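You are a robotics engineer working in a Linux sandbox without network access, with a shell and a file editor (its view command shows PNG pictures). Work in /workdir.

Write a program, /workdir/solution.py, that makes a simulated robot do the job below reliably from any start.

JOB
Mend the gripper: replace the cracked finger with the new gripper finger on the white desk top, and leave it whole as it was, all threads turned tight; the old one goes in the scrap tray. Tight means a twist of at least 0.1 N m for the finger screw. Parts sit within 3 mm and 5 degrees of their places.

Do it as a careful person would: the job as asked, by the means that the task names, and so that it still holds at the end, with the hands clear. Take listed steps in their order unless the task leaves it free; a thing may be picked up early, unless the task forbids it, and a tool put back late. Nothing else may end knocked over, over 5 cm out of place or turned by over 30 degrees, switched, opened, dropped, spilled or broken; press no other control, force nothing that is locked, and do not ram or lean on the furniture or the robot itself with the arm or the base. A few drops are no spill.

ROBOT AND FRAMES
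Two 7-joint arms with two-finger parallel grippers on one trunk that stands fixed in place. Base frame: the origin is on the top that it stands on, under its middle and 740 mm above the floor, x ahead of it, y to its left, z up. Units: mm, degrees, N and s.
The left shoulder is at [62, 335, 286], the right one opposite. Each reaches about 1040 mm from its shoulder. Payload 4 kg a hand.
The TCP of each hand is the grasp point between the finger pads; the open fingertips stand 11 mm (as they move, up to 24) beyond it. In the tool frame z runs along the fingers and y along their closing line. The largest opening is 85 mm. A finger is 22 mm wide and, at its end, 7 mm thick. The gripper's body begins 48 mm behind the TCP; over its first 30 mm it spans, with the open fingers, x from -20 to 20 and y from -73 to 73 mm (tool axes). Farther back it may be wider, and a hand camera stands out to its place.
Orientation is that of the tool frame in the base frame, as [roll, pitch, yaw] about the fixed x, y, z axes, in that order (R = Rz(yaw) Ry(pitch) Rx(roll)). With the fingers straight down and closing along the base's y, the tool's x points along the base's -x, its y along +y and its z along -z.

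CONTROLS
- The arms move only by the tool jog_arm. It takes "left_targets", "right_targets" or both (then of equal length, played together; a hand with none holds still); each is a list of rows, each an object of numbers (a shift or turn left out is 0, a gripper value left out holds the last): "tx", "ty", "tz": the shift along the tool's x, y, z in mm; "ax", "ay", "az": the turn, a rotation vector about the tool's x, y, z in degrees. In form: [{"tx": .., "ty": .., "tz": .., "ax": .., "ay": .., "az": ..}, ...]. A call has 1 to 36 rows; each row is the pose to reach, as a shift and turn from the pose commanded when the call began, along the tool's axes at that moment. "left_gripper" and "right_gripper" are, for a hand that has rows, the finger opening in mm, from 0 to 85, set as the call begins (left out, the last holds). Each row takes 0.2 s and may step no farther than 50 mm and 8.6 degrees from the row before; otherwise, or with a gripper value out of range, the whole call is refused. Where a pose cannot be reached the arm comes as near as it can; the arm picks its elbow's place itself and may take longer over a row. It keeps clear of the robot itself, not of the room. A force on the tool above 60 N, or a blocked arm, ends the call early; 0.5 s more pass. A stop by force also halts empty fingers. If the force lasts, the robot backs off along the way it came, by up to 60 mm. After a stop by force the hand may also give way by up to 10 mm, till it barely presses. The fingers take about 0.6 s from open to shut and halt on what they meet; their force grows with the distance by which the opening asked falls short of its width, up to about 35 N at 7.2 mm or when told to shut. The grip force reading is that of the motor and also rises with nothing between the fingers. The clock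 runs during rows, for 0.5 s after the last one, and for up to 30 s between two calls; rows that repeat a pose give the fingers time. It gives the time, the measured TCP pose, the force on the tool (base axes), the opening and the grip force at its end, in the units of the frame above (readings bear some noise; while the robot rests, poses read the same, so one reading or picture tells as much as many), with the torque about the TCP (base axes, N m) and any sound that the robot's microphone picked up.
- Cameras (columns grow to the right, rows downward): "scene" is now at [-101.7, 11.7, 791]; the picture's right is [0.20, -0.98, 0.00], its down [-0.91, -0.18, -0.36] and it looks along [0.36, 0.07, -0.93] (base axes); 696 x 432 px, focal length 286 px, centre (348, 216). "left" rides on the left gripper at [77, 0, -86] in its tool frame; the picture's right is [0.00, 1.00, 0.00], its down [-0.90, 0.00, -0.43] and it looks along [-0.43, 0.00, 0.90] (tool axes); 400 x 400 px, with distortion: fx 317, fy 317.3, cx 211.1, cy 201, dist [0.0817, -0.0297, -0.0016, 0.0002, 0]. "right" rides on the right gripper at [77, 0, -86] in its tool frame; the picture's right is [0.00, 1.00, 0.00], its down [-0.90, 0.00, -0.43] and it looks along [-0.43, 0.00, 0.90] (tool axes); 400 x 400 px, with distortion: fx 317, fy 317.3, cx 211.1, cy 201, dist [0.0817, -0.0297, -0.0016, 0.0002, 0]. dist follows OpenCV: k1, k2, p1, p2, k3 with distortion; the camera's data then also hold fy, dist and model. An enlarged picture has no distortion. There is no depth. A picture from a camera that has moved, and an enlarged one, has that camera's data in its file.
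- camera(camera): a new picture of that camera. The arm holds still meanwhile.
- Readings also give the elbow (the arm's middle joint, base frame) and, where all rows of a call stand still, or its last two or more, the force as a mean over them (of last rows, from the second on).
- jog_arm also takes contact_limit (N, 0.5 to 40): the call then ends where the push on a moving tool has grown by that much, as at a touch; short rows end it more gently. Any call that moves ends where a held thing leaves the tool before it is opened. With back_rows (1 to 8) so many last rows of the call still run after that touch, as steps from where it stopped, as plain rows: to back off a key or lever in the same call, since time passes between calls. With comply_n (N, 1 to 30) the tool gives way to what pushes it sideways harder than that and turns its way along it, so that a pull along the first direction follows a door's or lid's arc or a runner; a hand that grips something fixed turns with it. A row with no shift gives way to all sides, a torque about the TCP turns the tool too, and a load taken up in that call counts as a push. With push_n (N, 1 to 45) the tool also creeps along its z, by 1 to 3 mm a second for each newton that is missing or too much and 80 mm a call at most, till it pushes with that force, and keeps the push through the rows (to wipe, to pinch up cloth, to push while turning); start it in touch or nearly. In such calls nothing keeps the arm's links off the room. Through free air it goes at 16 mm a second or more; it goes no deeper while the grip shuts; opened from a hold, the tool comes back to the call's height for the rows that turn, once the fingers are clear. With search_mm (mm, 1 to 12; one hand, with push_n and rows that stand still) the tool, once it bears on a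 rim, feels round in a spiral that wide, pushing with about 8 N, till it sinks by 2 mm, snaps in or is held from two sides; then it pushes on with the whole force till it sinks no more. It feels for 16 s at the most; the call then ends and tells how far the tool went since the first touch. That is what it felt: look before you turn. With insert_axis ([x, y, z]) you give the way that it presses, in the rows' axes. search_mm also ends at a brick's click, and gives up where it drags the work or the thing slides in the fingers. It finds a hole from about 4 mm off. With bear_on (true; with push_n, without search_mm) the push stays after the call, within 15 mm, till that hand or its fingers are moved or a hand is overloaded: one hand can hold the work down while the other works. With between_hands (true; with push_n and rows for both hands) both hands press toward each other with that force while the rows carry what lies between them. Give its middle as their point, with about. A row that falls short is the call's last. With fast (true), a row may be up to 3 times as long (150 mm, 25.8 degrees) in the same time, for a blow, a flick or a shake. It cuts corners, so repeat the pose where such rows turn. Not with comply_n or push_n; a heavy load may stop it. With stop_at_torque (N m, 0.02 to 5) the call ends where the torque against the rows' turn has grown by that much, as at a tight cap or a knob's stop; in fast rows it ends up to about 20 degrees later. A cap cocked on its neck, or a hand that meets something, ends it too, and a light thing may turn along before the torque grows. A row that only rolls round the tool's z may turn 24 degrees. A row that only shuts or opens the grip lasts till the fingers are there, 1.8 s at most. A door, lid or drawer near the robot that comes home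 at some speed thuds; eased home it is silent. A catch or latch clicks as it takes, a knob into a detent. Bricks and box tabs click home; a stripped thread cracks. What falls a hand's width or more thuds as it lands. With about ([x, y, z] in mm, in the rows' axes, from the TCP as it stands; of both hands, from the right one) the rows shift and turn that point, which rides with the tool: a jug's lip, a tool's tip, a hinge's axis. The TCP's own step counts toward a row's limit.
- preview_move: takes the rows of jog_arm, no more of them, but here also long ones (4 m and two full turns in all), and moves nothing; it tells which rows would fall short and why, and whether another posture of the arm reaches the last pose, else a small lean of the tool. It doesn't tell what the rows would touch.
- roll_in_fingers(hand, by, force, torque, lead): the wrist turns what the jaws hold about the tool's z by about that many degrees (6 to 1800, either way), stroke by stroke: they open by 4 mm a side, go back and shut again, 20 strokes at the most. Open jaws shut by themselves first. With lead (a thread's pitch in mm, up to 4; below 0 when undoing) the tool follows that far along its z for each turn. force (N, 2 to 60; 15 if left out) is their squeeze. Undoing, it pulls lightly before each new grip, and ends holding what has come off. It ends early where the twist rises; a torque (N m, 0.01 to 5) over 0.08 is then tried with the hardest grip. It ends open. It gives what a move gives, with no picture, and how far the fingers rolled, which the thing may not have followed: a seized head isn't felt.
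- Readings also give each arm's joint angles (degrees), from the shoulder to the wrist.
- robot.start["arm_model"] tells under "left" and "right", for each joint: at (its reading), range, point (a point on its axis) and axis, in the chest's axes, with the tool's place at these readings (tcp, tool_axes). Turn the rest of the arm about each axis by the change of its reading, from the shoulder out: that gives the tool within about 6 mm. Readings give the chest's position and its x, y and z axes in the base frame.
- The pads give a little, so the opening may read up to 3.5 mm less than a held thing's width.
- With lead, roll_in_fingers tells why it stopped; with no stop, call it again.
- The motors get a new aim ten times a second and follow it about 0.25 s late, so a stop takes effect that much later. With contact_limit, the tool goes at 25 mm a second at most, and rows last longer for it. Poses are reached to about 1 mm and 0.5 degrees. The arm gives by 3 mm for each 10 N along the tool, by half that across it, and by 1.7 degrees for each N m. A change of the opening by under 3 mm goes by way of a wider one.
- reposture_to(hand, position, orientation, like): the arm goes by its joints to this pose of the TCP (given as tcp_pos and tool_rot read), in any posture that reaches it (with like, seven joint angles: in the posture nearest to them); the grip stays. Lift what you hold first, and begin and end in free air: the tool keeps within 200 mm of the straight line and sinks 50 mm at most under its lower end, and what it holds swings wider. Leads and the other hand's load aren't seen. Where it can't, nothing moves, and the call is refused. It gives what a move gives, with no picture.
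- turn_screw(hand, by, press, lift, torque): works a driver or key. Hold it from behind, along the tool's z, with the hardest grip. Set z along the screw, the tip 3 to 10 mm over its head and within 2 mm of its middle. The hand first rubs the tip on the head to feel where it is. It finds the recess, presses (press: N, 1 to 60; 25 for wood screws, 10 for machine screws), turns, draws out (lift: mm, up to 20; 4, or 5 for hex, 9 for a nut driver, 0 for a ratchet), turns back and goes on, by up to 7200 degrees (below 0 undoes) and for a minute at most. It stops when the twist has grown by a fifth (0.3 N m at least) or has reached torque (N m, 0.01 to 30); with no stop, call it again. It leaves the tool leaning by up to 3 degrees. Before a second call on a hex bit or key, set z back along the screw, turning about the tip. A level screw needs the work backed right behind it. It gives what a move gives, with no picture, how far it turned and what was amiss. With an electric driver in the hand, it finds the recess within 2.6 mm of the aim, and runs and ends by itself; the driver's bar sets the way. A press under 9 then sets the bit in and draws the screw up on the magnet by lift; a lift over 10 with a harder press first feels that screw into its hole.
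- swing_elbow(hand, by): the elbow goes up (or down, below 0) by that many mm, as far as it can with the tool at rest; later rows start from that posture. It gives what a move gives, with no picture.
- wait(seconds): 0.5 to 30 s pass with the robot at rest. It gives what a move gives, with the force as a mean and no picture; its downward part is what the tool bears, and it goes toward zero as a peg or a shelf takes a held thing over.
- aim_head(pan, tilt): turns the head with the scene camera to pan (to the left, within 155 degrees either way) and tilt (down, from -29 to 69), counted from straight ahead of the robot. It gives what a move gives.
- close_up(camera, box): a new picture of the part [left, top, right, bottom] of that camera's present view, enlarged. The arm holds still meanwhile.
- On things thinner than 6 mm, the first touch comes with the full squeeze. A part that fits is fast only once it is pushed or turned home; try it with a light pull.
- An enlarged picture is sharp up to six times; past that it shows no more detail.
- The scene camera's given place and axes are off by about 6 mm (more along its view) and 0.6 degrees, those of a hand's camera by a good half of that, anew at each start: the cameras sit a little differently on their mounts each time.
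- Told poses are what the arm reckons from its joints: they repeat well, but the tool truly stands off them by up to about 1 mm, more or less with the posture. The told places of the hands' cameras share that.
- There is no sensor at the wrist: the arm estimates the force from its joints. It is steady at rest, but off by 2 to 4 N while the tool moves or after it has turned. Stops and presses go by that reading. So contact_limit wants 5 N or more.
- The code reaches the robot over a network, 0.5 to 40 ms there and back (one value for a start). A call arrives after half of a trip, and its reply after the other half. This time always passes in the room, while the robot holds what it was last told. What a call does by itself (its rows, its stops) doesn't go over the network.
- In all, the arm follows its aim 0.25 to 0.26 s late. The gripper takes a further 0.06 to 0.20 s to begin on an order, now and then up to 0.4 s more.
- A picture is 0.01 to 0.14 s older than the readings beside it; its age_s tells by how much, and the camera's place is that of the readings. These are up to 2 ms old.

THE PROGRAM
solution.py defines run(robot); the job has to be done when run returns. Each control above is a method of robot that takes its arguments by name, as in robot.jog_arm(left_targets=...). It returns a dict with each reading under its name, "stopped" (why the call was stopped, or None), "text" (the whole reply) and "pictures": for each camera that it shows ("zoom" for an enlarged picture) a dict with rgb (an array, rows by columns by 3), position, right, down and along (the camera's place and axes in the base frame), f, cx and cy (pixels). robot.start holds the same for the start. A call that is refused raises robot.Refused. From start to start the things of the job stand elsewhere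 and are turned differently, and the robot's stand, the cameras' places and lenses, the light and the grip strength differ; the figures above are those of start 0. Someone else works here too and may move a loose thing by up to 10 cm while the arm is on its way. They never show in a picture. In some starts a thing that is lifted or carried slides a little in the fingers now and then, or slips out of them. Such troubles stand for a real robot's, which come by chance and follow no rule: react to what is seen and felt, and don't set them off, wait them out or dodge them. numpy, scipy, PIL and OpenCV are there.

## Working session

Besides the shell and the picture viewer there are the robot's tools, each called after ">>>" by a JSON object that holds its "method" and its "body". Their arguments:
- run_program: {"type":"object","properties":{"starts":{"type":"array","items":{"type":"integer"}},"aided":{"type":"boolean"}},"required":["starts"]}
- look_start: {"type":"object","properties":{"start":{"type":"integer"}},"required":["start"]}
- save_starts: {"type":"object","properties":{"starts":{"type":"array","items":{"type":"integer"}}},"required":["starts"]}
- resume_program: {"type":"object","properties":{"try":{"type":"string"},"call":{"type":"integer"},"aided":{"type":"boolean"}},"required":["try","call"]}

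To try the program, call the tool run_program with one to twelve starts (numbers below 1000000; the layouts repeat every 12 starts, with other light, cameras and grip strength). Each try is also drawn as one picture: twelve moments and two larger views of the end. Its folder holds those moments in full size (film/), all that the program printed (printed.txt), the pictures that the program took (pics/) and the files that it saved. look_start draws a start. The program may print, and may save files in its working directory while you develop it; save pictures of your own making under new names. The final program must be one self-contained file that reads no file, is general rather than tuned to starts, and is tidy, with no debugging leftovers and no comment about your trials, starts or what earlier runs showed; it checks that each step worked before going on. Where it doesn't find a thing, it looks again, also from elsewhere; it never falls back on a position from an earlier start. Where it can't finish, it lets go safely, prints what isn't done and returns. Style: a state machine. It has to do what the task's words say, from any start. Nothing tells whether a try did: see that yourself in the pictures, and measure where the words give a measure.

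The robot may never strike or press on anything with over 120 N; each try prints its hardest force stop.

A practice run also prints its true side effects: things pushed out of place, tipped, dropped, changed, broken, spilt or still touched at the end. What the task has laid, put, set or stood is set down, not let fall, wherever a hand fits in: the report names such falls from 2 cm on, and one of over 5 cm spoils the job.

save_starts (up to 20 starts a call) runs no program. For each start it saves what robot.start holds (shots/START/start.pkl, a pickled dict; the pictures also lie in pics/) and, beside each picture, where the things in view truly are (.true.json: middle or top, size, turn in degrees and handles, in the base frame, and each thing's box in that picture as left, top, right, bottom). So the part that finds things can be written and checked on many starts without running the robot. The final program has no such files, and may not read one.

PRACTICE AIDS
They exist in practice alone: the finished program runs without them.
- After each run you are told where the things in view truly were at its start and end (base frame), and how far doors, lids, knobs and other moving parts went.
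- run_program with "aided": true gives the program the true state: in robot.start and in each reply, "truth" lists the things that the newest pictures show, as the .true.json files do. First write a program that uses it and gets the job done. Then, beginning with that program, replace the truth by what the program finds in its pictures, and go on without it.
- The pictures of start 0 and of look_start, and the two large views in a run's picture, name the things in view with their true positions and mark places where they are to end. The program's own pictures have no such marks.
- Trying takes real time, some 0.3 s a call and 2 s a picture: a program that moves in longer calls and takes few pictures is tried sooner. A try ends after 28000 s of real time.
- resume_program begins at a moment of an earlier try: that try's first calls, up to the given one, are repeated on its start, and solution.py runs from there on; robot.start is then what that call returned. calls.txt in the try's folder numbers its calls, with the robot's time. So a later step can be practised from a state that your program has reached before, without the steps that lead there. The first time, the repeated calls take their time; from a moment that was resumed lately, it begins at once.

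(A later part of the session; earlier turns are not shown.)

>>> {"method": "run_program", "body": {"starts": [84,85,86,87,88,89,90,91,92,93,94,95], "aided": true}}

```text
start 84: the program ran to its end; ended at 1084 s after 538 calls; force stops 0; side effects: none; picture: runs/056_start84/film.png
truly, at the start (base frame, mm): gripper finger middle [174.0, -121.0, 35.0], turned 86.0 degrees; gripper finger middle [110.0, -29.0, 109.0], turned -90.0 degrees; cracked finger middle [110.0, 69.0, 109.0], turned 90.0 degrees; scrap tray top [45.0, -176.0, 4.0], turned 39.0 degrees; screw holder middle [247.0, 50.0, 7.0], turned 54.0 degrees
truly, at the end (base frame, mm): gripper finger middle [110.0, 69.0, 109.0], turned 90.0 degrees; gripper finger middle [110.0, -29.0, 109.0], turned -90.0 degrees; finger screw middle [110.0, -27.0, 77.0], turned 90.0 degrees; finger screw middle [110.0, -49.0, 77.0], turned 90.0 degrees; cracked finger middle [45.0, -177.0, 39.0], turned 180.0 degrees; scrap tray top [44.0, -176.0, 4.0], turned 39.0 degrees
== pick_driver call 37 t 86 cpu 6
GOT screwdriver left DRIVER_GRASPS[12] op 26.5 at [296.1 177.4  17.7] yaw 178.1 tilt 3 stopover False
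== pass_driver call 48 t 108 cpu 8
== undo_screws call 58 t 129 cpu 8
TIP [  2.48   1.48 157.19] collar 2.68 op 28.9 azimuth 90 ok True pads [2.8 0.  0. ]
== take_old_finger call 214 t 479 cpu 10
GOT old finger left UPRIGHT_GRASPS[1] op 22.1 at [110.1  67.2  74. ] yaw 90.3 tilt 0 stopover False
== take_new_finger call 239 t 519 cpu 13
GOT new finger left UPRIGHT_GRASPS[1] op 22.1 at [ 175.  -121.5    0. ] yaw 87.0 tilt 0 stopover False
== take_screw call 281 t 592 cpu 17
== take_screw call 305 t 645 cpu 19
== tighten_screws call 330 t 692 cpu 20
TIP [  1.73  -0.04 157.11] collar 2.34 op 28.9 azimuth 90 ok True pads [ 2.6 -0.   0. ]
== check_screws call 478 t 1001 cpu 22
TIP [  1.42  -1.13 156.8 ] collar 1.50 op 28.9 azimuth 90 ok True pads [ 1.5 -0.   0. ]
== pass_driver_back call 511 t 1039 cpu 22
== lay_driver call 522 t 1062 cpu 23
The gripper is mended.
end call 538 t 1084.0

start 85: the program ran to its end; ended at 1025 s after 532 calls; force stops 0; side effects: none; picture: runs/056_start85/film.png
truly, at the start (base frame, mm): gripper finger middle [44.0, 112.0, 35.0], turned -66.0 degrees; gripper finger middle [190.0, 29.0, 109.0], turned 90.0 degrees; cracked finger middle [190.0, -69.0, 109.0], turned -90.0 degrees; scrap tray top [213.0, 232.0, 4.0], turned -92.0 degrees; leaflet middle [464.0, -40.0, 133.0], turned -83.0 degrees; scrap tray middle [213.0, 232.0, 14.0], turned -92.0 degrees; cross screwdriver middle [209.0, -229.0, 15.0], turned -33.0 degrees; tape measure middle [760.0, 440.0, 33.0], turned 115.0 degrees
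truly, at the end (base frame, mm): gripper finger middle [190.0, -69.0, 109.0], turned -90.0 degrees; gripper finger middle [190.0, 29.0, 109.0], turned 90.0 degrees; finger screw middle [190.0, -67.0, 77.0], turned -138.0 degrees; finger screw middle [190.0, -89.0, 77.0], turned -146.0 degrees; cracked finger middle [212.0, 231.0, 39.0], turned -30.0 degrees; scrap tray top [213.0, 232.0, 4.0], turned -92.0 degrees; leaflet middle [464.0, -40.0, 133.0], turned -83.0 degrees; safety goggles middle [530.0, -460.0, 37.0], turned -105.0 degrees
== pick_driver call 41 t 84 cpu 7
GOT screwdriver right DRIVER_GRASPS[22] op 26.4 at [ 121.8 -170.9   17.7] yaw -34.3 tilt 3 stopover False
== pass_driver call 52 t 104 cpu 9
== undo_screws call 62 t 125 cpu 9
TIP [  2.77  -0.66 155.08] collar 1.53 op 28.8 azimuth -90 ok True pads [ 1. -0.  0.]
== take_old_finger call 217 t 469 cpu 11
GOT old finger right UPRIGHT_GRASPS[0] op 22.0 at [189.  -69.1  74. ] yaw -89.9 tilt 0 stopover False
take_old_finger: the old finger has slipped out of the fingers
== take_old_finger call 237 t 504 cpu 14
GOT old finger right UPRIGHT_GRASPS[0] op 22.0 at [183.3 -51.8  74. ] yaw -88.3 tilt 0 stopover False
== take_new_finger call 258 t 539 cpu 16
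GOT new finger right UPRIGHT_GRASPS[1] op 22.0 at [ 43.5 112.3   0. ] yaw -66.7 tilt 0 stopover False
== take_screw call 281 t 574 cpu 18
== take_screw call 303 t 601 cpu 20
== tighten_screws call 326 t 630 cpu 22
TIP [  3.65  -0.53 154.96] collar 2.35 op 28.8 azimuth -90 ok True pads [ 1.7 -0.   0. ]
== check_screws call 475 t 952 cpu 24
TIP [  2.82  -0.42 154.98] collar 2.35 op 28.8 azimuth -90 ok True pads [ 2.1 -0.   0. ]
== pass_driver_back call 508 t 990 cpu 24
== lay_driver call 516 t 1005 cpu 25
The gripper is mended.
end call 532 t 1025.1

start 86: the program ran to its end; ended at 982 s after 505 calls; force stops 0; side effects: none; picture: runs/056_start86/film.png
truly, at the start (base frame, mm): gripper finger middle [116.0, -109.0, 35.0], turned -176.0 degrees; gripper finger middle [190.0, -171.0, 109.0], turned 90.0 degrees; cracked finger middle [190.0, -269.0, 109.0], turned -90.0 degrees; scrap tray top [246.0, 14.0, 4.0], turned -85.0 degrees; safety goggles middle [530.0, -660.0, 37.0], turned -105.0 degrees; leaflet middle [485.0, -238.0, 133.0], turned -83.0 degrees; cross screwdriver middle [189.0, -438.0, 15.0], turned -2.0 degrees; scrap tray middle [246.0, 14.0, 14.0], turned -85.0 degrees; tape measure middle [760.0, 240.0, 33.0], turned 115.0 degrees; leaflet middle [841.0, -220.0, 133.0], turned 90.0 degrees
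truly, at the end (base frame, mm): gripper finger middle [190.0, -269.0, 109.0], turned -90.0 degrees; gripper finger middle [190.0, -171.0, 109.0], turned 90.0 degrees; finger screw middle [190.0, -173.0, 77.0], turned -90.0 degrees; finger screw middle [190.0, -151.0, 77.0], turned -90.0 degrees; finger screw middle [190.0, -267.0, 77.0], turned 136.0 degrees; finger screw middle [190.0, -289.0, 77.0], turned 134.0 degrees; cracked finger middle [249.0, 14.0, 39.0], turned -150.0 degrees; scrap tray top [246.0, 14.0, 4.0], turned -85.0 degrees; leaflet middle [485.0, -238.0, 133.0], turned -83.0 degrees; cross screwdriver middle [186.0, -440.0, 15.0], turned -2.0 degrees
== pick_driver call 41 t 83 cpu 6
GOT screwdriver left DRIVER_GRASPS[2] op 26.5 at [  84.5 -434.9   17.7] yaw -3.0 tilt 3 stopover False
== pass_driver call 54 t 108 cpu 8
== undo_screws call 65 t 135 cpu 8
TIP [ -0.61   0.8  155.6 ] collar -1.18 op 28.9 azimuth -50 ok True pads [-1.4  0.   0. ]
== take_old_finger call 212 t 468 cpu 10
GOT old finger left UPRIGHT_GRASPS[0] op 21.8 at [ 189.8 -269.8   74. ] yaw -90.2 tilt 0 stopover False
== take_new_finger call 235 t 503 cpu 13
GOT new finger left UPRIGHT_GRASPS[0] op 21.8 at [ 115.9 -109.6    0. ] yaw -176.1 tilt 0 stopover False
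== take_screw call 255 t 530 cpu 15
== take_screw call 279 t 560 cpu 16
== tighten_screws call 302 t 590 cpu 18
TIP [ -0.76  -0.09 155.51] collar -1.25 op 28.9 azimuth -50 ok True pads [-1.5 -0.   0. ]
== check_screws call 447 t 899 cpu 19
TIP [ -0.49  -0.27 155.32] collar -1.29 op 28.9 azimuth -50 ok True pads [-1.7 -0.   0. ]
== pass_driver_back call 478 t 935 cpu 20
== lay_driver call 487 t 954 cpu 20
The gripper is mended.
end call 505 t 981.7

start 87: the program ran to its end; ended at 22 s after 14 calls; force stops 0; side effects: none; picture: runs/056_start87/film.png
truly, at the start (base frame, mm): gripper finger middle [309.0, -158.0, 35.0], turned -145.0 degrees; gripper finger middle [190.0, -171.0, 109.0], turned 90.0 degrees; cracked finger middle [190.0, -269.0, 109.0], turned -90.0 degrees; scrap tray top [211.0, 25.0, 4.0], turned 62.0 degrees; leaflet middle [512.0, -175.0, 133.0], turned -81.0 degrees; safety goggles middle [530.0, -660.0, 37.0], turned -105.0 degrees; scrap tray middle [211.0, 25.0, 14.0], turned 62.0 degrees
truly, at the end (base frame, mm): gripper finger middle [309.0, -158.0, 35.0], turned -145.0 degrees; gripper finger middle [190.0, -171.0, 109.0], turned 90.0 degrees; finger screw middle [190.0, -173.0, 77.0], turned -90.0 degrees; finger screw middle [190.0, -151.0, 77.0], turned -90.0 degrees; finger screw middle [190.0, -267.0, 77.0], turned -90.0 degrees; finger screw middle [190.0, -289.0, 77.0], turned -90.0 degrees; cracked finger middle [190.0, -269.0, 109.0], turned -90.0 degrees; scrap tray top [211.0, 25.0, 4.0], turned 62.0 degrees; leaflet middle [512.0, -175.0, 133.0], turned -81.0 degrees
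calibrate: no hand reaches the cracked finger
calibrate: no hand reaches the cracked finger
calibrate: no hand reaches the cracked finger
calibrate: no hand reaches the cracked finger
calibrate: no hand reaches the cracked finger
calibrate: no hand reaches the cracked finger
calibrate: no hand reaches the cracked finger
calibrate: no hand reaches the cracked finger
== give_up call 14 t 20 cpu 3
Not done: measure the gripper; undo the screws; put the cracked finger in the scrap tray; fit the new finger; align the new finger; put both screws in the new finger; tighten both screws; ch
end call 14 t 19.5

start 88: the program ran to its end; ended at 1126 s after 580 calls; force stops 0; side effects: none; picture: runs/056_start88/film.png
truly, at the start (base frame, mm): gripper finger middle [113.0, 12.0, 35.0], turned -32.0 degrees; gripper finger middle [190.0, -71.0, 109.0], turned 90.0 degrees; cracked finger middle [190.0, -169.0, 109.0], turned -90.0 degrees; scrap tray top [238.0, 148.0, 4.0], turned -106.0 degrees; safety goggles middle [530.0, -560.0, 37.0], turned -105.0 degrees; leaflet middle [470.0, -38.0, 133.0], turned -80.0 degrees; cross screwdriver middle [261.0, -330.0, 15.0], turned -7.0 degrees; parts bin middle [810.0, -600.0, 63.0], turned 90.0 degrees
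truly, at the end (base frame, mm): gripper finger middle [190.0, -169.0, 109.0], turned -90.0 degrees; gripper finger middle [190.0, -71.0, 109.0], turned 90.0 degrees; cracked finger middle [239.0, 150.0, 39.0], turned -60.0 degrees; scrap tray top [238.0, 148.0, 4.0], turned -106.0 degrees
== pick_driver call 37 t 81 cpu 7
GOT screwdriver left DRIVER_GRASPS[0] op 27.1 at [ 157.9 -317.5   17.7] yaw -7.5 tilt 3 stopover False
== pass_driver call 49 t 104 cpu 9
== undo_screws call 60 t 131 cpu 9
TIP [ -0.55  -0.67 155.6 ] collar -0.86 op 28.8 azimuth -10 ok True pads [-1. -0.  0.]
== take_old_finger call 219 t 488 cpu 11
GOT old finger left UPRIGHT_GRASPS[2] op 22.1 at [ 190.  -168.3   74. ] yaw -89.7 tilt 0 stopover False
== take_new_finger call 242 t 519 cpu 13
GOT new finger left UPRIGHT_GRASPS[11] op 22.1 at [112.8  11.8   0. ] yaw -32.4 tilt 0 stopover [308.5  28.5   0. ] yaw 45.0 tilt 0
== stop_over call 252 t 541 cpu 21
== take_new_finger call 260 t 552 cpu 21
GOT new finger left UPRIGHT_GRASPS[0] op 22.1 at [307.9  27.8   0. ] yaw 45.1 tilt 0 stopover False
== take_screw call 290 t 598 cpu 23
== take_screw call 313 t 627 cpu 25
== tighten_screws call 339 t 665 cpu 27
tighten_screws: the screwdriver has slipped out of the fingers
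FIT 0.96 [321.66 -82.2   14.89] [-0.44 -0.9   0.01]
== pick_driver call 356 t 694 cpu 29
GOT screwdriver left DRIVER_GRASPS[12] op 28.1 at [322.4 -80.5  17.7] yaw -116.0 tilt 3 stopover False
== pass_driver call 367 t 712 cpu 30
== tighten_screws call 377 t 733 cpu 31
TIP [  0.48   0.5  156.71] collar 1.68 op 29.5 azimuth -10 ok True pads [2.2 0.  0. ]
== check_screws call 523 t 1048 cpu 32
TIP [  2.59  -0.15 155.3 ] collar 2.58 op 29.2 azimuth -10 ok True pads [ 2.6 -0.   0. ]
== pass_driver_back call 554 t 1081 cpu 33
== lay_driver call 562 t 1098 cpu 33
The gripper is mended.
end call 580 t 1126.3

start 89: the program ran to its end; ended at 1343 s after 702 calls; force stops 0; side effects: none; picture: runs/056_start89/film.png
truly, at the start (base frame, mm): gripper finger middle [79.0, 186.0, 35.0], turned -1.0 degrees; gripper finger middle [190.0, 29.0, 109.0], turned 90.0 degrees; cracked finger middle [190.0, -69.0, 109.0], turned -90.0 degrees; scrap tray top [242.0, 201.0, 4.0], turned -80.0 degrees; leaflet middle [479.0, -56.0, 133.0], turned -83.0 degrees; scrap tray middle [242.0, 201.0, 14.0], turned -80.0 degrees; tape measure middle [760.0, 440.0, 33.0], turned 115.0 degrees; cross screwdriver middle [239.0, -158.0, 15.0], turned 26.0 degrees
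truly, at the end (base frame, mm): gripper finger middle [190.0, -69.0, 109.0], turned -90.0 degrees; gripper finger middle [190.0, 29.0, 109.0], turned 90.0 degrees; finger screw middle [190.0, -67.0, 77.0], turned -21.0 degrees; finger screw middle [190.0, -89.0, 77.0], turned -71.0 degrees; cracked finger middle [246.0, 201.0, 39.0], turned -30.0 degrees; scrap tray top [242.0, 201.0, 4.0], turned -80.0 degrees; leaflet middle [479.0, -56.0, 133.0], turned -83.0 degrees; safety goggles middle [530.0, -460.0, 37.0], turned -105.0 degrees
== pick_driver call 38 t 83 cpu 8
GOT screwdriver right DRIVER_GRASPS[24] op 28.0 at [ 145.3 -203.5   17.7] yaw 25.5 tilt 3 stopover False
== pass_driver call 49 t 102 cpu 10
== undo_screws call 60 t 126 cpu 10
TIP [  0.58  -0.46 155.6 ] collar -0.25 op 28.8 azimuth -90 ok True pads [-0.6 -0.   0. ]
== take_old_finger call 229 t 504 cpu 12
GOT old finger right UPRIGHT_GRASPS[1] op 22.0 at [189.7 -69.2  74. ] yaw -90.3 tilt 0 stopover False
take_old_finger: a screw still holds the cracked finger
== undo_screws call 244 t 526 cpu 15
TIP [ -0.36   0.53 155.51] collar -1.13 op 29.2 azimuth -90 ok True pads [-1.5  0.   0. ]
TIP [ -0.36   0.53 155.51] collar 2.46 op 33.2 azimuth -90 ok False pads [3.8 0.  0.1]
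== regrip_driver call 293 t 590 cpu 16
== pass_driver call 303 t 616 cpu 17
== undo_screws call 313 t 640 cpu 18
TIP [  0.   0. 156.] collar 0.87 op 32.8 azimuth -90 ok False pads [1.3 0.  0. ]
== regrip_driver call 330 t 662 cpu 18
== pass_driver call 340 t 691 cpu 19
== undo_screws call 350 t 715 cpu 20
TIP [  4.55  -0.7  155.86] collar -0.23 op 32.4 azimuth -90 ok True pads [-2.4 -0.   0.2]
== take_old_finger call 386 t 784 cpu 21
GOT old finger right UPRIGHT_GRASPS[1] op 22.0 at [189.3 -69.4  74. ] yaw -90.2 tilt 0 stopover False
== take_new_finger call 411 t 820 cpu 24
GOT new finger right UPRIGHT_GRASPS[5] op 22.0 at [ 77.9 186.    0. ] yaw 0.5 tilt 0 stopover False
== take_screw call 442 t 864 cpu 26
== take_screw call 463 t 888 cpu 29
== tighten_screws call 486 t 916 cpu 31
TIP [  4.65   0.09 156.15] collar -0.39 op 31.6 azimuth -90 ok True pads [-2.7  0.   0.2]
TIP [  3.36   0.5  155.69] collar -0.73 op 29.2 azimuth -90 ok True pads [-2.6  0.   0.1]
== check_screws call 644 t 1264 cpu 33
TIP [  2.81   0.77 155.41] collar -1.15 op 28.8 azimuth -90 ok True pads [-3.   0.   0.1]
== pass_driver_back call 675 t 1299 cpu 33
== lay_driver call 685 t 1321 cpu 34
The gripper is mended.
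end call 702 t 1343.1

start 90: the program ran to its end; ended at 998 s after 520 calls; force stops 0; side effects: none; picture: runs/056_start90/film.png
truly, at the start (base frame, mm): gripper finger middle [126.0, 57.0, 35.0], turned -124.0 degrees; gripper finger middle [190.0, -71.0, 109.0], turned 90.0 degrees; cracked finger middle [190.0, -169.0, 109.0], turned -90.0 degrees; scrap tray top [253.0, 94.0, 4.0], turned 113.0 degrees; safety goggles middle [530.0, -560.0, 37.0], turned -105.0 degrees; leaflet middle [499.0, -184.0, 133.0], turned -101.0 degrees; cross screwdriver middle [226.0, -271.0, 15.0], turned -25.0 degrees; scrap tray middle [253.0, 94.0, 14.0], turned 113.0 degrees
truly, at the end (base frame, mm): gripper finger middle [190.0, -169.0, 109.0], turned -90.0 degrees; gripper finger middle [190.0, -71.0, 109.0], turned 90.0 degrees; cracked finger middle [252.0, 93.0, 39.0], turned -30.0 degrees; scrap tray top [253.0, 93.0, 4.0], turned 113.0 degrees
== pick_driver call 37 t 82 cpu 9
GOT screwdriver left DRIVER_GRASPS[0] op 26.8 at [ 130.7 -227.    17.7] yaw -25.9 tilt 3 stopover False
== pass_driver call 49 t 103 cpu 10
== undo_screws call 60 t 128 cpu 11
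TIP [ -0.34  -0.92 155.6 ] collar -0.59 op 29.3 azimuth -10 ok True pads [-0.7 -0.   0. ]
== take_old_finger call 222 t 493 cpu 13
GOT old finger left UPRIGHT_GRASPS[0] op 22.0 at [ 188.7 -168.7   74. ] yaw -89.9 tilt 0 stopover False
== take_new_finger call 245 t 526 cpu 16
GOT new finger left UPRIGHT_GRASPS[0] op 22.0 at [125.3  56.7   0. ] yaw -123.9 tilt 0 stopover False
== take_screw call 265 t 553 cpu 17
== take_screw call 288 t 579 cpu 19
== tighten_screws call 313 t 611 cpu 21
TIP [ -0.02  -0.2  155.3 ] collar -0.18 op 28.8 azimuth -10 ok True pads [-0.3 -0.   0. ]
== check_screws call 461 t 921 cpu 23
TIP [ -0.15  -0.04 155.6 ] collar -0.08 op 28.8 azimuth -10 ok True pads [-0. -0.  0.]
== pass_driver_back call 492 t 956 cpu 23
== lay_driver call 502 t 975 cpu 24
The gripper is mended.
end call 520 t 998.1

start 91: the program ran to its end; ended at 1308 s after 694 calls; force stops 0; side effects: none; picture: runs/056_start91/film.png
truly, at the start (base frame, mm): gripper finger middle [83.0, 78.0, 35.0], turned -1.0 degrees; gripper finger middle [140.0, -21.0, 109.0], turned 90.0 degrees; cracked finger middle [140.0, -119.0, 109.0], turned -90.0 degrees; scrap tray top [208.0, 186.0, 4.0], turned -101.0 degrees; leaflet middle [442.0, -60.0, 133.0], turned -80.0 degrees; safety goggles middle [480.0, -510.0, 37.0], turned -105.0 degrees; leaflet middle [791.0, -70.0, 133.0], turned 90.0 degrees; tape measure middle [710.0, 390.0, 33.0], turned 115.0 degrees; scrap tray middle [208.0, 186.0, 14.0], turned -101.0 degrees
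truly, at the end (base frame, mm): gripper finger middle [140.0, -119.0, 109.0], turned -90.0 degrees; gripper finger middle [140.0, -21.0, 109.0], turned 90.0 degrees; finger screw middle [140.0, -23.0, 77.0], turned -90.0 degrees; finger screw middle [140.0, -117.0, 77.0], turned 13.0 degrees; finger screw middle [140.0, -139.0, 77.0], turned 25.0 degrees; cracked finger middle [207.0, 187.0, 39.0], turned -30.0 degrees; scrap tray top [208.0, 186.0, 4.0], turned -101.0 degrees
== pick_driver call 37 t 83 cpu 9
GOT screwdriver left DRIVER_GRASPS[22] op 26.5 at [ -12.7 -228.1   17.7] yaw 3.6 tilt 3 stopover False
== pass_driver call 48 t 102 cpu 10
== undo_screws call 58 t 129 cpu 11
TIP [  0.8    1.82 155.59] collar 1.01 op 28.8 azimuth 10 ok True pads [1.1 0.  0. ]
== take_old_finger call 215 t 473 cpu 12
take_old_finger: the screwdriver has slipped out of the fingers
FIT 0.97 [ 332.03 -495.71   21.87] [-0.6   0.8  -0.11]
== take_old_finger call 231 t 493 cpu 15
GOT old finger right UPRIGHT_GRASPS[0] op 22.1 at [ 139.9 -119.8   74. ] yaw -90.1 tilt 0 stopover False
take_old_finger: a screw still holds the cracked finger
== pick_driver call 244 t 517 cpu 16
GOT screwdriver left DRIVER_GRASPS[40] op 24.4 at [ 335.7 -498.6   17.7] yaw 126.2 tilt 3 stopover False
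== pass_driver call 256 t 542 cpu 17
pass_driver: the screwdriver has slipped out of the fingers
FIT 0.98 [ 359.27 -464.92   21.07] [-0.8   0.59 -0.1 ]
== pick_driver call 273 t 565 cpu 19
GOT screwdriver left DRIVER_GRASPS[24] op 28.1 at [ 362.5 -464.3   17.7] yaw 143.3 tilt 3 stopover False
== pass_driver call 285 t 587 cpu 20
== undo_screws call 297 t 622 cpu 21
TIP [ -0.79   0.55 155.7 ] collar -0.30 op 28.8 azimuth 10 ok True pads [-0.1  0.   0. ]
== take_old_finger call 362 t 737 cpu 22
GOT old finger left UPRIGHT_GRASPS[2] op 22.1 at [ 140.4 -118.4   74. ] yaw -89.5 tilt 0 stopover False
== take_new_finger call 385 t 770 cpu 24
GOT new finger left UPRIGHT_GRASPS[6] op 22.1 at [82.  78.7  0. ] yaw -0.6 tilt 0 stopover [260. -32.   0.] yaw -90.0 tilt 0
== stop_over call 395 t 787 cpu 32
== take_new_finger call 403 t 800 cpu 32
GOT new finger left UPRIGHT_GRASPS[0] op 22.1 at [260.4 -34.3   0. ] yaw -90.0 tilt 0 stopover False
take_new_finger: the new finger has slipped out of the fingers
== take_new_finger call 420 t 816 cpu 37
GOT new finger left UPRIGHT_GRASPS[0] op 22.1 at [260.5 -44.8   0. ] yaw -90.3 tilt 0 stopover False
== take_screw call 442 t 847 cpu 40
== take_screw call 466 t 879 cpu 42
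== tighten_screws call 491 t 912 cpu 45
TIP [  0.75   1.09 155.3 ] collar 0.51 op 28.8 azimuth 10 ok True pads [0.4 0.  0. ]
== check_screws call 637 t 1223 cpu 46
TIP [  1.48   1.39 155.69] collar 1.29 op 28.8 azimuth 10 ok True pads [1.2 0.  0. ]
== pass_driver_back call 668 t 1257 cpu 46
== lay_driver call 678 t 1281 cpu 47
The gripper is mended.
end call 694 t 1307.7

start 92: the program ran to its end; ended at 991 s after 521 calls; force stops 0; side effects: none; picture: runs/056_start92/film.png
truly, at the start (base frame, mm): gripper finger middle [530.0, -203.0, 35.0], turned 33.0 degrees; gripper finger middle [410.0, 71.0, 109.0], turned -90.0 degrees; finger screw middle [410.0, 73.0, 77.0], turned 90.0 degrees; finger screw middle [410.0, 51.0, 77.0], turned 90.0 degrees; finger screw middle [410.0, 167.0, 77.0], turned 90.0 degrees; finger screw middle [410.0, 189.0, 77.0], turned 90.0 degrees; cracked finger middle [410.0, 169.0, 109.0], turned 90.0 degrees; scrap tray top [370.0, -132.0, 4.0], turned 91.0 degrees; scrap tray middle [370.0, -132.0, 14.0], turned 91.0 degrees; cross screwdriver middle [408.0, 358.0, 15.0], turned -173.0 degrees; leaflet middle [189.0, 39.0, 133.0], turned 87.0 degrees; screw holder middle [564.0, 54.0, 7.0], turned 64.0 degrees
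truly, at the end (base frame, mm): gripper finger middle [410.0, 169.0, 109.0], turned 90.0 degrees; gripper finger middle [410.0, 71.0, 109.0], turned -90.0 degrees; finger screw middle [410.0, 73.0, 77.0], turned 90.0 degrees; finger screw middle [410.0, 51.0, 77.0], turned 90.0 degrees; finger screw middle [410.0, 167.0, 77.0], turned 54.0 degrees; finger screw middle [410.0, 189.0, 77.0], turned -41.0 degrees; cracked finger middle [370.0, -134.0, 39.0], turned 29.0 degrees; scrap tray top [370.0, -132.0, 4.0], turned 91.0 degrees; safety goggles middle [70.0, 560.0, 37.0], turned 75.0 degrees
== pick_driver call 37 t 77 cpu 5
GOT screwdriver right DRIVER_GRASPS[22] op 26.4 at [510.4 371.2  17.7] yaw -173.2 tilt 3 stopover False
== pass_driver call 49 t 91 cpu 7
== undo_screws call 60 t 121 cpu 8
TIP [ -0.35   1.91 156.99] collar 0.54 op 29.2 azimuth 50 ok True pads [0.9 0.  0. ]
== take_old_finger call 216 t 467 cpu 9
GOT old finger right UPRIGHT_GRASPS[0] op 22.1 at [409.3 169.1  74. ] yaw 90.1 tilt 0 stopover False
== take_new_finger call 239 t 504 cpu 13
GOT new finger right UPRIGHT_GRASPS[0] op 22.1 at [ 529.1 -203.1    0. ] yaw 33.3 tilt 0 stopover False
== take_screw call 270 t 535 cpu 15
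== take_screw call 294 t 566 cpu 17
== tighten_screws call 318 t 595 cpu 19
TIP [ -1.21  -0.35 156.09] collar -0.20 op 28.8 azimuth 50 ok True pads [ 0.3 -0.   0. ]
== check_screws call 463 t 903 cpu 20
TIP [ -1.03  -0.85 155.99] collar -0.22 op 28.8 azimuth 50 ok True pads [ 0.1 -0.   0. ]
== pass_driver_back call 494 t 940 cpu 21
== lay_driver call 504 t 959 cpu 21
The gripper is mended.
end call 521 t 990.8

start 93: the program ran to its end; ended at 1044 s after 561 calls; force stops 0; side effects: none; picture: runs/056_start93/film.png
truly, at the start (base frame, mm): gripper finger middle [98.0, 194.0, 35.0], turned 15.0 degrees; gripper finger middle [190.0, 29.0, 109.0], turned 90.0 degrees; cracked finger middle [190.0, -69.0, 109.0], turned -90.0 degrees; scrap tray top [243.0, 173.0, 4.0], turned -105.0 degrees; leaflet middle [460.0, -114.0, 133.0], turned -98.0 degrees; tape measure middle [760.0, 440.0, 33.0], turned 115.0 degrees; cross screwdriver middle [210.0, -186.0, 15.0], turned -13.0 degrees; scrap tray middle [243.0, 173.0, 14.0], turned -105.0 degrees; safety goggles middle [530.0, -460.0, 37.0], turned -105.0 degrees; leaflet middle [841.0, -20.0, 133.0], turned 90.0 degrees
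truly, at the end (base frame, mm): gripper finger middle [98.0, 194.0, 35.0], turned 15.0 degrees; gripper finger middle [190.0, 29.0, 109.0], turned 90.0 degrees; finger screw middle [190.0, -67.0, 82.0], turned 48.0 degrees; finger screw middle [190.0, -89.0, 82.0], turned 62.0 degrees; cracked finger middle [190.0, -69.0, 109.0], turned -90.0 degrees; scrap tray top [243.0, 173.0, 4.0], turned -105.0 degrees; leaflet middle [460.0, -114.0, 133.0], turned -98.0 degrees; safety goggles middle [530.0, -460.0, 37.0], turned -105.0 degrees
wdriver right DRIVER_GRASPS[40] op 27.3 at [ 109.2 -161.8   17.7] yaw -14.0 tilt 3 stopover False
== pass_driver call 51 t 106 cpu 10
== undo_screws call 61 t 126 cpu 11
TIP [ -1.05   0.75 156.7 ] collar -0.40 op 28.8 azimuth -90 ok True pads [-0.1  0.   0. ]
== take_old_finger call 217 t 480 cpu 13
GOT old finger right UPRIGHT_GRASPS[1] op 22.0 at [190.7 -69.8  74. ] yaw -90.1 tilt 0 stopover False
take_old_finger: a screw still holds the cracked finger
== undo_screws call 233 t 506 cpu 16
TIP [ -2.44   0.43 156.48] collar -0.87 op 28.8 azimuth -90 ok True pads [-0.2  0.   0. ]
TIP [ -2.44   0.43 156.48] collar -3.06 op 34.1 azimuth -90 ok False pads [-3.3  0.   0. ]
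== regrip_driver call 284 t 564 cpu 17
== pass_driver call 293 t 582 cpu 18
== undo_screws call 303 t 604 cpu 19
TIP [  0.   0. 156.] collar -0.39 op 34.1 azimuth -90 ok False pads [-0.6  0.   0. ]
== regrip_driver call 318 t 620 cpu 19
== pass_driver call 327 t 638 cpu 20
== undo_screws call 337 t 660 cpu 21
TIP [  0.   0. 156.] collar -0.28 op 34.1 azimuth -90 ok False pads [-0.4  0.   0. ]
== regrip_driver call 352 t 676 cpu 21
== pass_driver call 361 t 694 cpu 22
== undo_screws call 371 t 716 cpu 23
TIP [  0.   0. 156.] collar -0.20 op 33.7 azimuth -90 ok False pads [-0.3  0.   0. ]
== regrip_driver call 386 t 734 cpu 23
== pass_driver call 395 t 752 cpu 24
== undo_screws call 405 t 774 cpu 25
TIP [  0.   0. 156.] collar -0.21 op 33.7 azimuth -90 ok False pads [-0.3  0.   0. ]
== regrip_driver call 420 t 790 cpu 25
== pass_driver call 429 t 809 cpu 26
== undo_screws call 439 t 832 cpu 27
TIP [  0.   0. 156.] collar -0.08 op 33.7 azimuth -90 ok False pads [-0.1  0.   0. ]
== regrip_driver call 454 t 848 cpu 28
== pass_driver call 463 t 866 cpu 28
== undo_screws call 473 t 889 cpu 29
TIP [  0.   0. 156.] collar -0.09 op 33.7 azimuth -90 ok False pads [-0.1  0.   0. ]
== regrip_driver call 488 t 908 cpu 30
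== pass_driver call 497 t 927 cpu 31
== undo_screws call 507 t 949 cpu 32
TIP [  0.   0. 156.] collar -1.07 op 33.7 azimuth -90 ok False pads [-1.6  0.   0. ]
== regrip_driver call 522 t 966 cpu 32
== pass_driver call 531 t 984 cpu 33
== give_up call 541 t 1007 cpu 34
== pass_driver_back call 541 t 1007 cpu 34
== lay_driver call 550 t 1024 cpu 35
== give_up call 560 t 1041 cpu 35
Not done: undo the screws; put the cracked finger in the scrap tray; fit the new finger; align the new finger; put both screws in the new finger; tighten both screws; check that both screws 
end call 561 t 1043.5

start 94: the program ran to its end; ended at 1046 s after 518 calls; force stops 0; side effects: none; picture: runs/056_start94/film.png
truly, at the start (base frame, mm): gripper finger middle [193.0, -88.0, 35.0], turned 64.0 degrees; gripper finger middle [110.0, -29.0, 109.0], turned -90.0 degrees; cracked finger middle [110.0, 69.0, 109.0], turned 90.0 degrees; scrap tray top [41.0, -184.0, 4.0], turned -178.0 degrees; screw holder middle [266.0, -21.0, 7.0], turned 93.0 degrees
truly, at the end (base frame, mm): gripper finger middle [110.0, 69.0, 109.0], turned 90.0 degrees; gripper finger middle [110.0, -29.0, 109.0], turned -90.0 degrees; finger screw middle [110.0, -27.0, 77.0], turned 90.0 degrees; finger screw middle [110.0, -49.0, 77.0], turned 90.0 degrees; cracked finger middle [39.0, -183.0, 39.0], turned 179.0 degrees; scrap tray top [41.0, -184.0, 4.0], turned -178.0 degrees; cross screwdriver middle [232.0, 222.0, 15.0], turned -149.0 degrees
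== pick_driver call 37 t 88 cpu 6
GOT screwdriver left DRIVER_GRASPS[12] op 26.3 at [320.7 274.9  17.7] yaw -148.7 tilt 3 stopover False
== pass_driver call 48 t 110 cpu 8
== undo_screws call 58 t 130 cpu 8
TIP [  2.21   3.08 155.75] collar 0.85 op 28.9 azimuth 90 ok True pads [0.2 0.  0. ]
== take_old_finger call 212 t 467 cpu 10
GOT old finger left UPRIGHT_GRASPS[1] op 21.8 at [109.1  68.3  74. ] yaw 89.7 tilt 0 stopover False
== take_new_finger call 237 t 506 cpu 14
GOT new finger left UPRIGHT_GRASPS[5] op 21.8 at [192.2 -87.3   0. ] yaw 65.2 tilt 0 stopover False
== take_screw call 257 t 537 cpu 15
== take_screw call 282 t 592 cpu 17
== tighten_screws call 307 t 652 cpu 19
TIP [  1.06   0.84 155.6 ] collar 1.32 op 29.2 azimuth 90 ok True pads [1.4 0.  0. ]
== check_screws call 460 t 967 cpu 20
TIP [  2.72   0.26 155.09] collar 2.26 op 29.2 azimuth 90 ok True pads [2.1 0.  0. ]
== pass_driver_back call 491 t 1001 cpu 20
== lay_driver call 502 t 1023 cpu 21
The gripper is mended.
end call 518 t 1045.7

start 95: the program ran to its end; ended at 1106 s after 553 calls; force stops 0; side effects: none; picture: runs/056_start95/film.png
truly, at the start (base frame, mm): gripper finger middle [222.0, -95.0, 35.0], turned -131.0 degrees; gripper finger middle [110.0, -29.0, 109.0], turned -90.0 degrees; cracked finger middle [110.0, 69.0, 109.0], turned 90.0 degrees; scrap tray top [53.0, -170.0, 4.0], turned 95.0 degrees; screw holder middle [244.0, 67.0, 7.0], turned 103.0 degrees; cross screwdriver middle [226.0, 225.0, 15.0], turned 161.0 degrees
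truly, at the end (base frame, mm): gripper finger middle [233.0, -90.0, 35.0], turned -127.0 degrees; gripper finger middle [110.0, -29.0, 109.0], turned -90.0 degrees; finger screw middle [110.0, -27.0, 77.0], turned 90.0 degrees; finger screw middle [110.0, -49.0, 77.0], turned 90.0 degrees; cracked finger middle [110.0, 69.0, 109.0], turned 90.0 degrees; scrap tray top [53.0, -170.0, 4.0], turned 95.0 degrees; cross screwdriver middle [231.0, 224.0, 8.0], turned 159.0 degrees
 109 cpu 7
== undo_screws call 59 t 132 cpu 8
TIP [  2.53   0.11 155.38] collar 0.83 op 28.9 azimuth 90 ok True pads [0.1 0.  0. ]
== take_old_finger call 212 t 474 cpu 10
GOT old finger left UPRIGHT_GRASPS[1] op 21.8 at [109.2  67.7  74. ] yaw 89.8 tilt 0 stopover False
take_old_finger: a screw still holds the cracked finger
== undo_screws call 229 t 500 cpu 12
undo_screws: the screwdriver has slipped out of the fingers
FIT 0.98 [ 151.1  -149.59   19.41] [ 0.27 -0.96 -0.09]
== pick_driver call 244 t 526 cpu 15
GOT screwdriver left DRIVER_GRASPS[0] op 27.8 at [ 147.9 -146.6   17.7] yaw -73.3 tilt 3 stopover False
== pass_driver call 255 t 545 cpu 16
== undo_screws call 267 t 574 cpu 17
TIP [  0.   0. 156.] collar 1.94 op 35.9 azimuth 90 ok False pads [2.8 0.  0. ]
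== regrip_driver call 284 t 601 cpu 17
== pass_driver call 294 t 624 cpu 18
== undo_screws call 304 t 644 cpu 19
TIP [  0.   0. 156.] collar 1.63 op 34.4 azimuth 90 ok False pads [2.4 0.  0. ]
== regrip_driver call 321 t 670 cpu 20
== pass_driver call 331 t 692 cpu 20
== undo_screws call 341 t 713 cpu 21
TIP [  0.   0. 156.] collar 1.53 op 34.8 azimuth 90 ok False pads [2.2 0.  0. ]
== regrip_driver call 358 t 736 cpu 22
== pass_driver call 368 t 758 cpu 22
== undo_screws call 378 t 780 cpu 23
TIP [  0.   0. 156.] collar -0.62 op 37.7 azimuth 90 ok False pads [-0.9  0.   0. ]
== regrip_driver call 395 t 805 cpu 24
== pass_driver call 405 t 826 cpu 25
== undo_screws call 415 t 847 cpu 25
TIP [  0.   0. 156.] collar 2.45 op 32.9 azimuth 90 ok False pads [3.6 0.  0. ]
== regrip_driver call 432 t 874 cpu 26
== pass_driver call 442 t 895 cpu 27
== undo_screws call 452 t 918 cpu 28
undo_screws: the screwdriver has slipped out of the fingers
FIT 0.98 [ 363.85 -133.03   14.78] [-0.95  0.32 -0.  ]
== pick_driver call 480 t 957 cpu 31
GOT screwdriver left DRIVER_GRASPS[10] op 27.4 at [ 364.8 -137.5   17.7] yaw 159.3 tilt 3 stopover False
== pass_driver call 491 t 979 cpu 32
== undo_screws call 501 t 1000 cpu 33
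TIP [ -2.44  -2.58 156.06] collar -0.18 op 29.2 azimuth 90 ok True pads [ 0.9 -0.   0.1]
undo_screws: the screwdriver does not find the recess
== give_up call 532 t 1057 cpu 34
== pass_driver_back call 532 t 1057 cpu 34
== lay_driver call 542 t 1081 cpu 34
== give_up call 552 t 1098 cpu 35
Not done: undo the screws; put the cracked finger in the scrap tray; fit the new finger; align the new finger; put both screws in the new finger; tighten both screws; check that both screws 
end call 553 t 1106.2
```

```bash
cd /workdir; cat dev/strokes.py; for r in 89 91 93 95; do echo "--- $r"; sed -n '1,/== take_old_finger/p' runs/056_start$r/log.txt | grep -E "^(STROKE|AIM)" | sed -E 's/tip.*//; s/STROKE //; s/torque \[ *[-0-9.]+ +[-0-9.]+ +/T/' | awk '/^AIM/{printf "\n%s\n",$0;next}{printf "%s%s(%s) ",$2,($4=="True"?"*":""),$6}'; echo; done
```

```text
import sys,re
op=None
for l in open('runs/%s/log.txt'%sys.argv[1]):
    m=re.search(r' op ([\d.]+) ([\d.]+)',l)
    if m and 'jog' in l: op=m.groups(); n=l.split()[0]
    if l.startswith('IN'): IN=re.findall(r'\[(.*?)\]',l)[0]; op0=op
    elif l.startswith('STROKE'):
        h=re.search(r'h ([-\d.]+) stop (\w+) swing (-?\d+) torque \[(.*?)\]',l)
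        print('%s in %s|h%s %s sw%s tz %s op %s>%s g%s'%(n,' '.join('%5.1f'%float(x) for x in IN.split()),h[1][:4],h[2][0],h[3],h[4].split()[2],op0[0],op[0],op[1]))
    elif re.match(r'TIP|AIM|== (undo|tight|check)|\w+: ',l): print(l.strip()[:110])
--- 89

AIM 0 [-0.02 -0.05  0.  ]
1.10(49) 1.60(49) 1.60(49) 2.00(49) 2.10(49) 2.50(49) 2.60(49) 2.90(49) 3.00(49) 3.20(49) 3.50(49) 3.80(49) 4.00*(38) 4.60(49) 4.60*(40) 4.90(49) 5.00(49) 5.00*(-28) 5.10*(4) 5.20(49) 5.40*(45) 5.40*(19) 5.30(49) 5.40*(-26) 
AIM 1 [ 0.04 -0.22  0.  ]
1.10(49) 1.20(49) 1.60(49) 1.60(49) 1.90(49) 2.20(49) 2.60(49) 2.80(49) 3.00(49) 3.20(49) 3.50(49) 3.60(49) 3.80*(-24) 4.00(49) 4.20*(10) 4.20*(41) 4.60(49) 4.70(49) 4.90*(23) 5.00*(47) 5.30(49) 5.30(49) 5.40(49) 5.40*(-44) 5.50*(-39) 
--- 91

AIM 0 [ 0.25 -0.38  0.  ]
1.01(49) 1.50(49) 1.60(49) 1.80(49) 2.10(49) 2.41(49) 2.40(49) 2.81(49) 3.00(49) 3.41(49) 3.61(49) 3.90(49) 4.01(49) 4.40(49) 4.71(49) 4.90(49) 5.00(49) 5.30(49) 5.40*(40) 5.51(49) 5.30(49) 5.21(49) 
AIM 1 [-0.16 -0.24  0.  ]
1.00(49) 1.30(49) 1.70(49) 1.81(49) 2.10(49) 2.20(49) 2.50(49) 2.90(49) 2.90(49) 3.30(49) 3.60(49) 3.70(49) 4.20(49) 4.40(49) 4.60(49) 4.60(49) 5.10(49) 5.20(49) 5.31(49) 5.40*(26) 5.50*(35) 5.50*(-46) 5.30*(-40) 
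--- 93

AIM 0 [ 0.06 -0.14  0.  ]
0.90(49) 1.40(49) 1.60(49) 1.80(49) 2.20(49) 2.20(49) 2.50(49) 2.70(49) 3.00(49) 3.30(49) 3.50(49) 3.80(49) 4.20(49) 4.20*(4) 4.10(49) 4.40(49) 4.70(49) 5.10(49) 5.20(49) 5.20(49) 5.30(49) 5.30(49) 5.20(49) 
AIM 1 [-0.05 -0.09  0.  ]
0.90(49) 1.30(49) 1.30(49) 1.60(49) 2.00(49) 2.10(49) 2.30(49) 2.80(49) 3.00(49) 3.00(49) 3.40(49) 3.60(49) 3.80(49) 4.10(49) 4.50(49) 4.50(49) 4.90(49) 5.00(49) 5.30(49) 5.20(49) 5.30*(44) 5.20(49) 
--- 95

AIM 0 [ 0.36 -0.15  0.  ]
1.20(49) 1.40(49) 1.70(49) 1.90(49) 2.10(49) 2.40(49) 2.60(49) 2.90(49) 3.00(49) 3.20(49) 3.60(49) 3.80(49) 4.10(49) 4.50(49) 4.60(49) 4.90*(21) 5.60*(-22) 4.80(49) 5.00*(49) 5.20(49) 
AIM 1 [ 0.49 -0.24  0.  ]
1.10(49) 1.50(49) 1.60(49) 1.90(49) 2.10(49) 2.40(49) 2.60(49) 2.80(49) 3.10(49) 3.30(49) 3.70(49) 3.80(49) 4.10(49) 4.40(49) 4.50(49) 4.80*(5) 5.00(49) 5.00*(-22) 4.90(49) 5.20(49) 5.60(49) 5.50(49) 5.20(49) 5.30(49) 
```

```bash
cd /workdir; for r in 89 91 93 95; do echo "--- $r"; grep -B6 -A3 "still holds" runs/056_start$r/log.txt | cut -c1-200 | grep -v CAND;  sed -n '/still holds/,$p' runs/056_start$r/log.txt | sed -n '1,/== take_new/p' | grep -E "^(STROKE|AIM)" | sed -E 's/tip.*//; s/STROKE //; s/torque \[ *[-0-9.]+ +[-0-9.]+ +/T/' | awk '/^AIM/{printf "\n%s\n",$0;next}{printf "%s%s(%s) ",$2,($4=="True"?"*":""),$6}'; echo; done; echo; grep -h -A1 -B1 "GOT old" runs/05[356]_*/log.txt | grep -c .; for f in runs/05[356]_*/log.txt; do echo -n "$(grep -A2 'GOT old' $f | grep PRESS | awk '{printf $3" "}')| "; done
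```

```text
--- 89
  239 jog_a t 520.5 r [190.2, -44.9, 148.6] [-179.9, 0.1, 89.4] F [0.7, -0.9, 0.5] op 22.0 30.3 q [62, 15, -4, 124, 1, 42, 23]   
GOT old finger right UPRIGHT_GRASPS[1] op 22.0 at [189.7 -69.2  74. ] yaw -90.3 tilt 0 stopover False
  240 jog_a t 522.0 r [189.7, -45.4, 153.2] [180.0, 0.2, 89.5] F [0.0, -3.0, -1.2] op 22.0 30.9 q [62, 14, -4, 123, 1, 43, 23]  STOP stopped in row 5 (right hand): the force on the tool changed by as 
PRESS short 9.80
  241 jog_a t 522.9 r [189.7, -44.9, 151.4] [-179.9, 0.4, 89.8] F [0.6, -5.0, 4.6] op 22.0 31.2 q [62, 14, -4, 123, 1, 43, 23]   
  242 jog_a t 524.2 r [189.8, -44.9, 151.6] [-179.9, 0.5, 89.7] F [1.3, -0.1, -0.5] op 40.0 0.1 q [62, 14, -4, 123, 2, 43, 23]   
take_old_finger: a screw still holds the cracked finger
== recover call 242 t 524 cpu 15
  243 jog_a t 525.1 r [190.0, -42.8, 185.1] [-180.0, -0.3, 89.8] F [2.0, -0.7, -0.8] op 40.0 0.2 q [62, 10, -4, 120, 1, 49, 23]   
  244 jog_a t 526.2 r [189.4, -43.8, 234.5] [-180.0, -0.3, 89.8] F [1.6, 0.0, 0.1] op 40.0 0.1 q [61, 6, -5, 115, 0, 59, 24]   

AIM 0 [-0.02  0.34  0.  ]
5.50*(-7) 5.49*(-3) 5.49*(-2) 5.50*(4) 5.79*(9) 5.49*(10) 
AIM 1 [-0.3   0.15  0.  ]
5.29*(39) 5.59*(19) 5.90*(-13) 5.39*(30) 5.39*(43) 5.39(49) 
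--- 91
  239 jog_a t 511.3 r [139.8, -95.1, 149.1] [-180.0, 0.0, -90.2] F [0.0, -0.7, 1.5] op 22.1 41.9 q [-52, -19, -105, 133, -26, 45, -125]   
GOT old finger right UPRIGHT_GRASPS[0] op 22.1 at [ 139.9 -119.8   74. ] yaw -90.1 tilt 0 stopover False
  240 jog_a t 512.6 r [139.6, -94.6, 153.3] [-179.9, 0.0, -90.2] F [0.2, 0.0, -1.6] op 22.1 41.4 q [-50, -18, -104, 132, -25, 46, -126]  STOP stopped in row 4 (right hand): the force on the tool chang
PRESS short 9.70
  241 jog_a t 513.7 r [140.0, -94.9, 149.2] [179.8, 0.0, -89.8] F [-0.2, 0.3, -1.0] op 22.1 41.8 q [-52, -19, -105, 133, -26, 46, -124]   
  242 jog_a t 514.6 r [140.0, -94.9, 149.2] [179.8, 0.0, -89.8] F [0.3, 0.6, -0.8] op 39.6 0.1 q [-52, -19, -105, 133, -26, 46, -124]   
take_old_finger: a screw still holds the cracked finger
== recover call 242 t 515 cpu 16
  243 jog_a t 515.5 r [140.6, -94.9, 184.2] [179.8, 0.1, -89.8] F [1.0, -0.6, -0.7] op 39.6 0.1 q [-41, -14, -96, 129, -18, 51, -133]   
  244 jog_a t 516.6 r [140.3, -94.5, 234.2] [179.9, 0.1, -89.8] F [0.8, 2.2, -1.0] op 39.6 0.0 q [-18, -11, -75, 122, -12, 61, -141]   

AIM 0 [-0.12  0.27  0.  ]
5.40(49) 5.30(49) 5.30(49) 5.40(49) 5.30(49) 5.40(49) 
AIM 1 [0.05 0.16 0.  ]
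5.40(49) 5.40(49) 5.30(49) 5.40(49) 5.40(49) 5.30(49) 
--- 93
  228 jog_a t 499.8 r [190.8, -44.9, 149.3] [-179.9, 0.1, 90.0] F [0.2, -1.2, -0.8] op 22.0 42.9 q [63, 14, -2, 124, 1, 42, 24]   
GOT old finger right UPRIGHT_GRASPS[1] op 22.0 at [190.7 -69.8  74. ] yaw -90.1 tilt 0 stopover False
  229 jog_a t 501.2 r [190.9, -45.3, 154.0] [-179.9, 0.3, 90.0] F [0.2, -1.8, 0.4] op 22.0 42.4 q [63, 14, -2, 123, 1, 43, 24]  STOP stopped in row 5 (right hand): the force on the tool changed by as 
PRESS short 9.00
  230 jog_a t 502.2 r [190.6, -45.4, 152.1] [-180.0, 0.1, 89.9] F [-1.5, -4.7, 9.0] op 22.0 42.9 q [63, 14, -2, 124, 1, 42, 24]   
  231 jog_a t 503.7 r [190.5, -45.5, 152.1] [-180.0, 0.2, 89.9] F [-0.5, 0.7, -0.4] op 39.6 0.1 q [63, 14, -2, 124, 1, 42, 24]   
take_old_finger: a screw still holds the cracked finger
== recover call 231 t 504 cpu 16
  232 jog_a t 504.6 r [190.6, -44.4, 184.0] [180.0, -0.4, 89.9] F [-0.4, 0.8, -0.3] op 39.6 0.0 q [63, 10, -3, 121, 0, 49, 24]   
  233 jog_a t 505.7 r [190.1, -45.2, 234.0] [-180.0, -0.4, 89.8] F [0.9, 1.6, -1.1] op 39.6 0.1 q [62, 6, -3, 115, 0, 59, 24]   

AIM 0 [ 0.16 -0.11  0.  ]
5.30*(-29) 5.10*(-23) 5.00*(-15) 4.80*(-8) 4.80*(-4) 4.80*(2) 
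--- 95
  224 jog_a t 494.6 l [109.0, 42.6, 149.0] [179.9, 0.1, -90.1] F [0.2, 0.0, 0.7] op 21.8 27.3 q [33, 22, -59, 126, 27, 45, -20]   
GOT old finger left UPRIGHT_GRASPS[1] op 21.8 at [109.2  67.7  74. ] yaw 89.8 tilt 0 stopover False
  225 jog_a t 496.1 l [109.1, 43.8, 154.5] [179.9, -0.2, -90.1] F [-1.4, 1.3, -1.7] op 21.8 27.9 q [32, 21, -60, 126, 26, 46, -19]  STOP stopped in row 5 (left hand): the force on the tool changed by 
PRESS short 8.50
  226 jog_a t 497.0 l [109.0, 42.5, 151.6] [-179.8, 0.6, -90.2] F [-1.1, 6.3, 8.7] op 21.8 27.4 q [34, 22, -59, 125, 27, 47, -20]   
  227 jog_a t 498.5 l [108.9, 42.4, 151.7] [-179.8, 0.7, -90.2] F [-0.5, 1.5, -1.3] op 40.0 0.0 q [34, 22, -59, 125, 27, 47, -20]   
take_old_finger: a screw still holds the cracked finger
== recover call 227 t 498 cpu 12
  228 jog_a t 499.4 l [108.8, 41.6, 183.7] [-179.8, 0.2, -90.2] F [-0.4, 0.6, -0.2] op 40.0 0.1 q [28, 18, -64, 122, 21, 52, -14]   
  229 jog_a t 500.5 l [108.5, 41.9, 234.0] [-179.7, 0.2, -90.2] F [0.2, 0.1, -2.3] op 40.0 0.1 q [20, 12, -70, 116, 13, 60, -5]   

AIM 0 [0.3  0.26 0.  ]
5.10(49) 5.40(49) 5.30(49) 

107
-0.10 | | 0.59 | 0.10 | -0.01 | 0.49 | -0.30 | | | 0.40 | 0.09 | -0.50 | 0.29 | -0.20 | -0.30 | -0.20 | 0.00 | -0.20 0.10 | -0.50 | | -0.21 | 9.80 -0.60 | -0.10 | 9.70 -0.11 | 0.20 | 9.00 | 0.00 | 8.50 | 
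```

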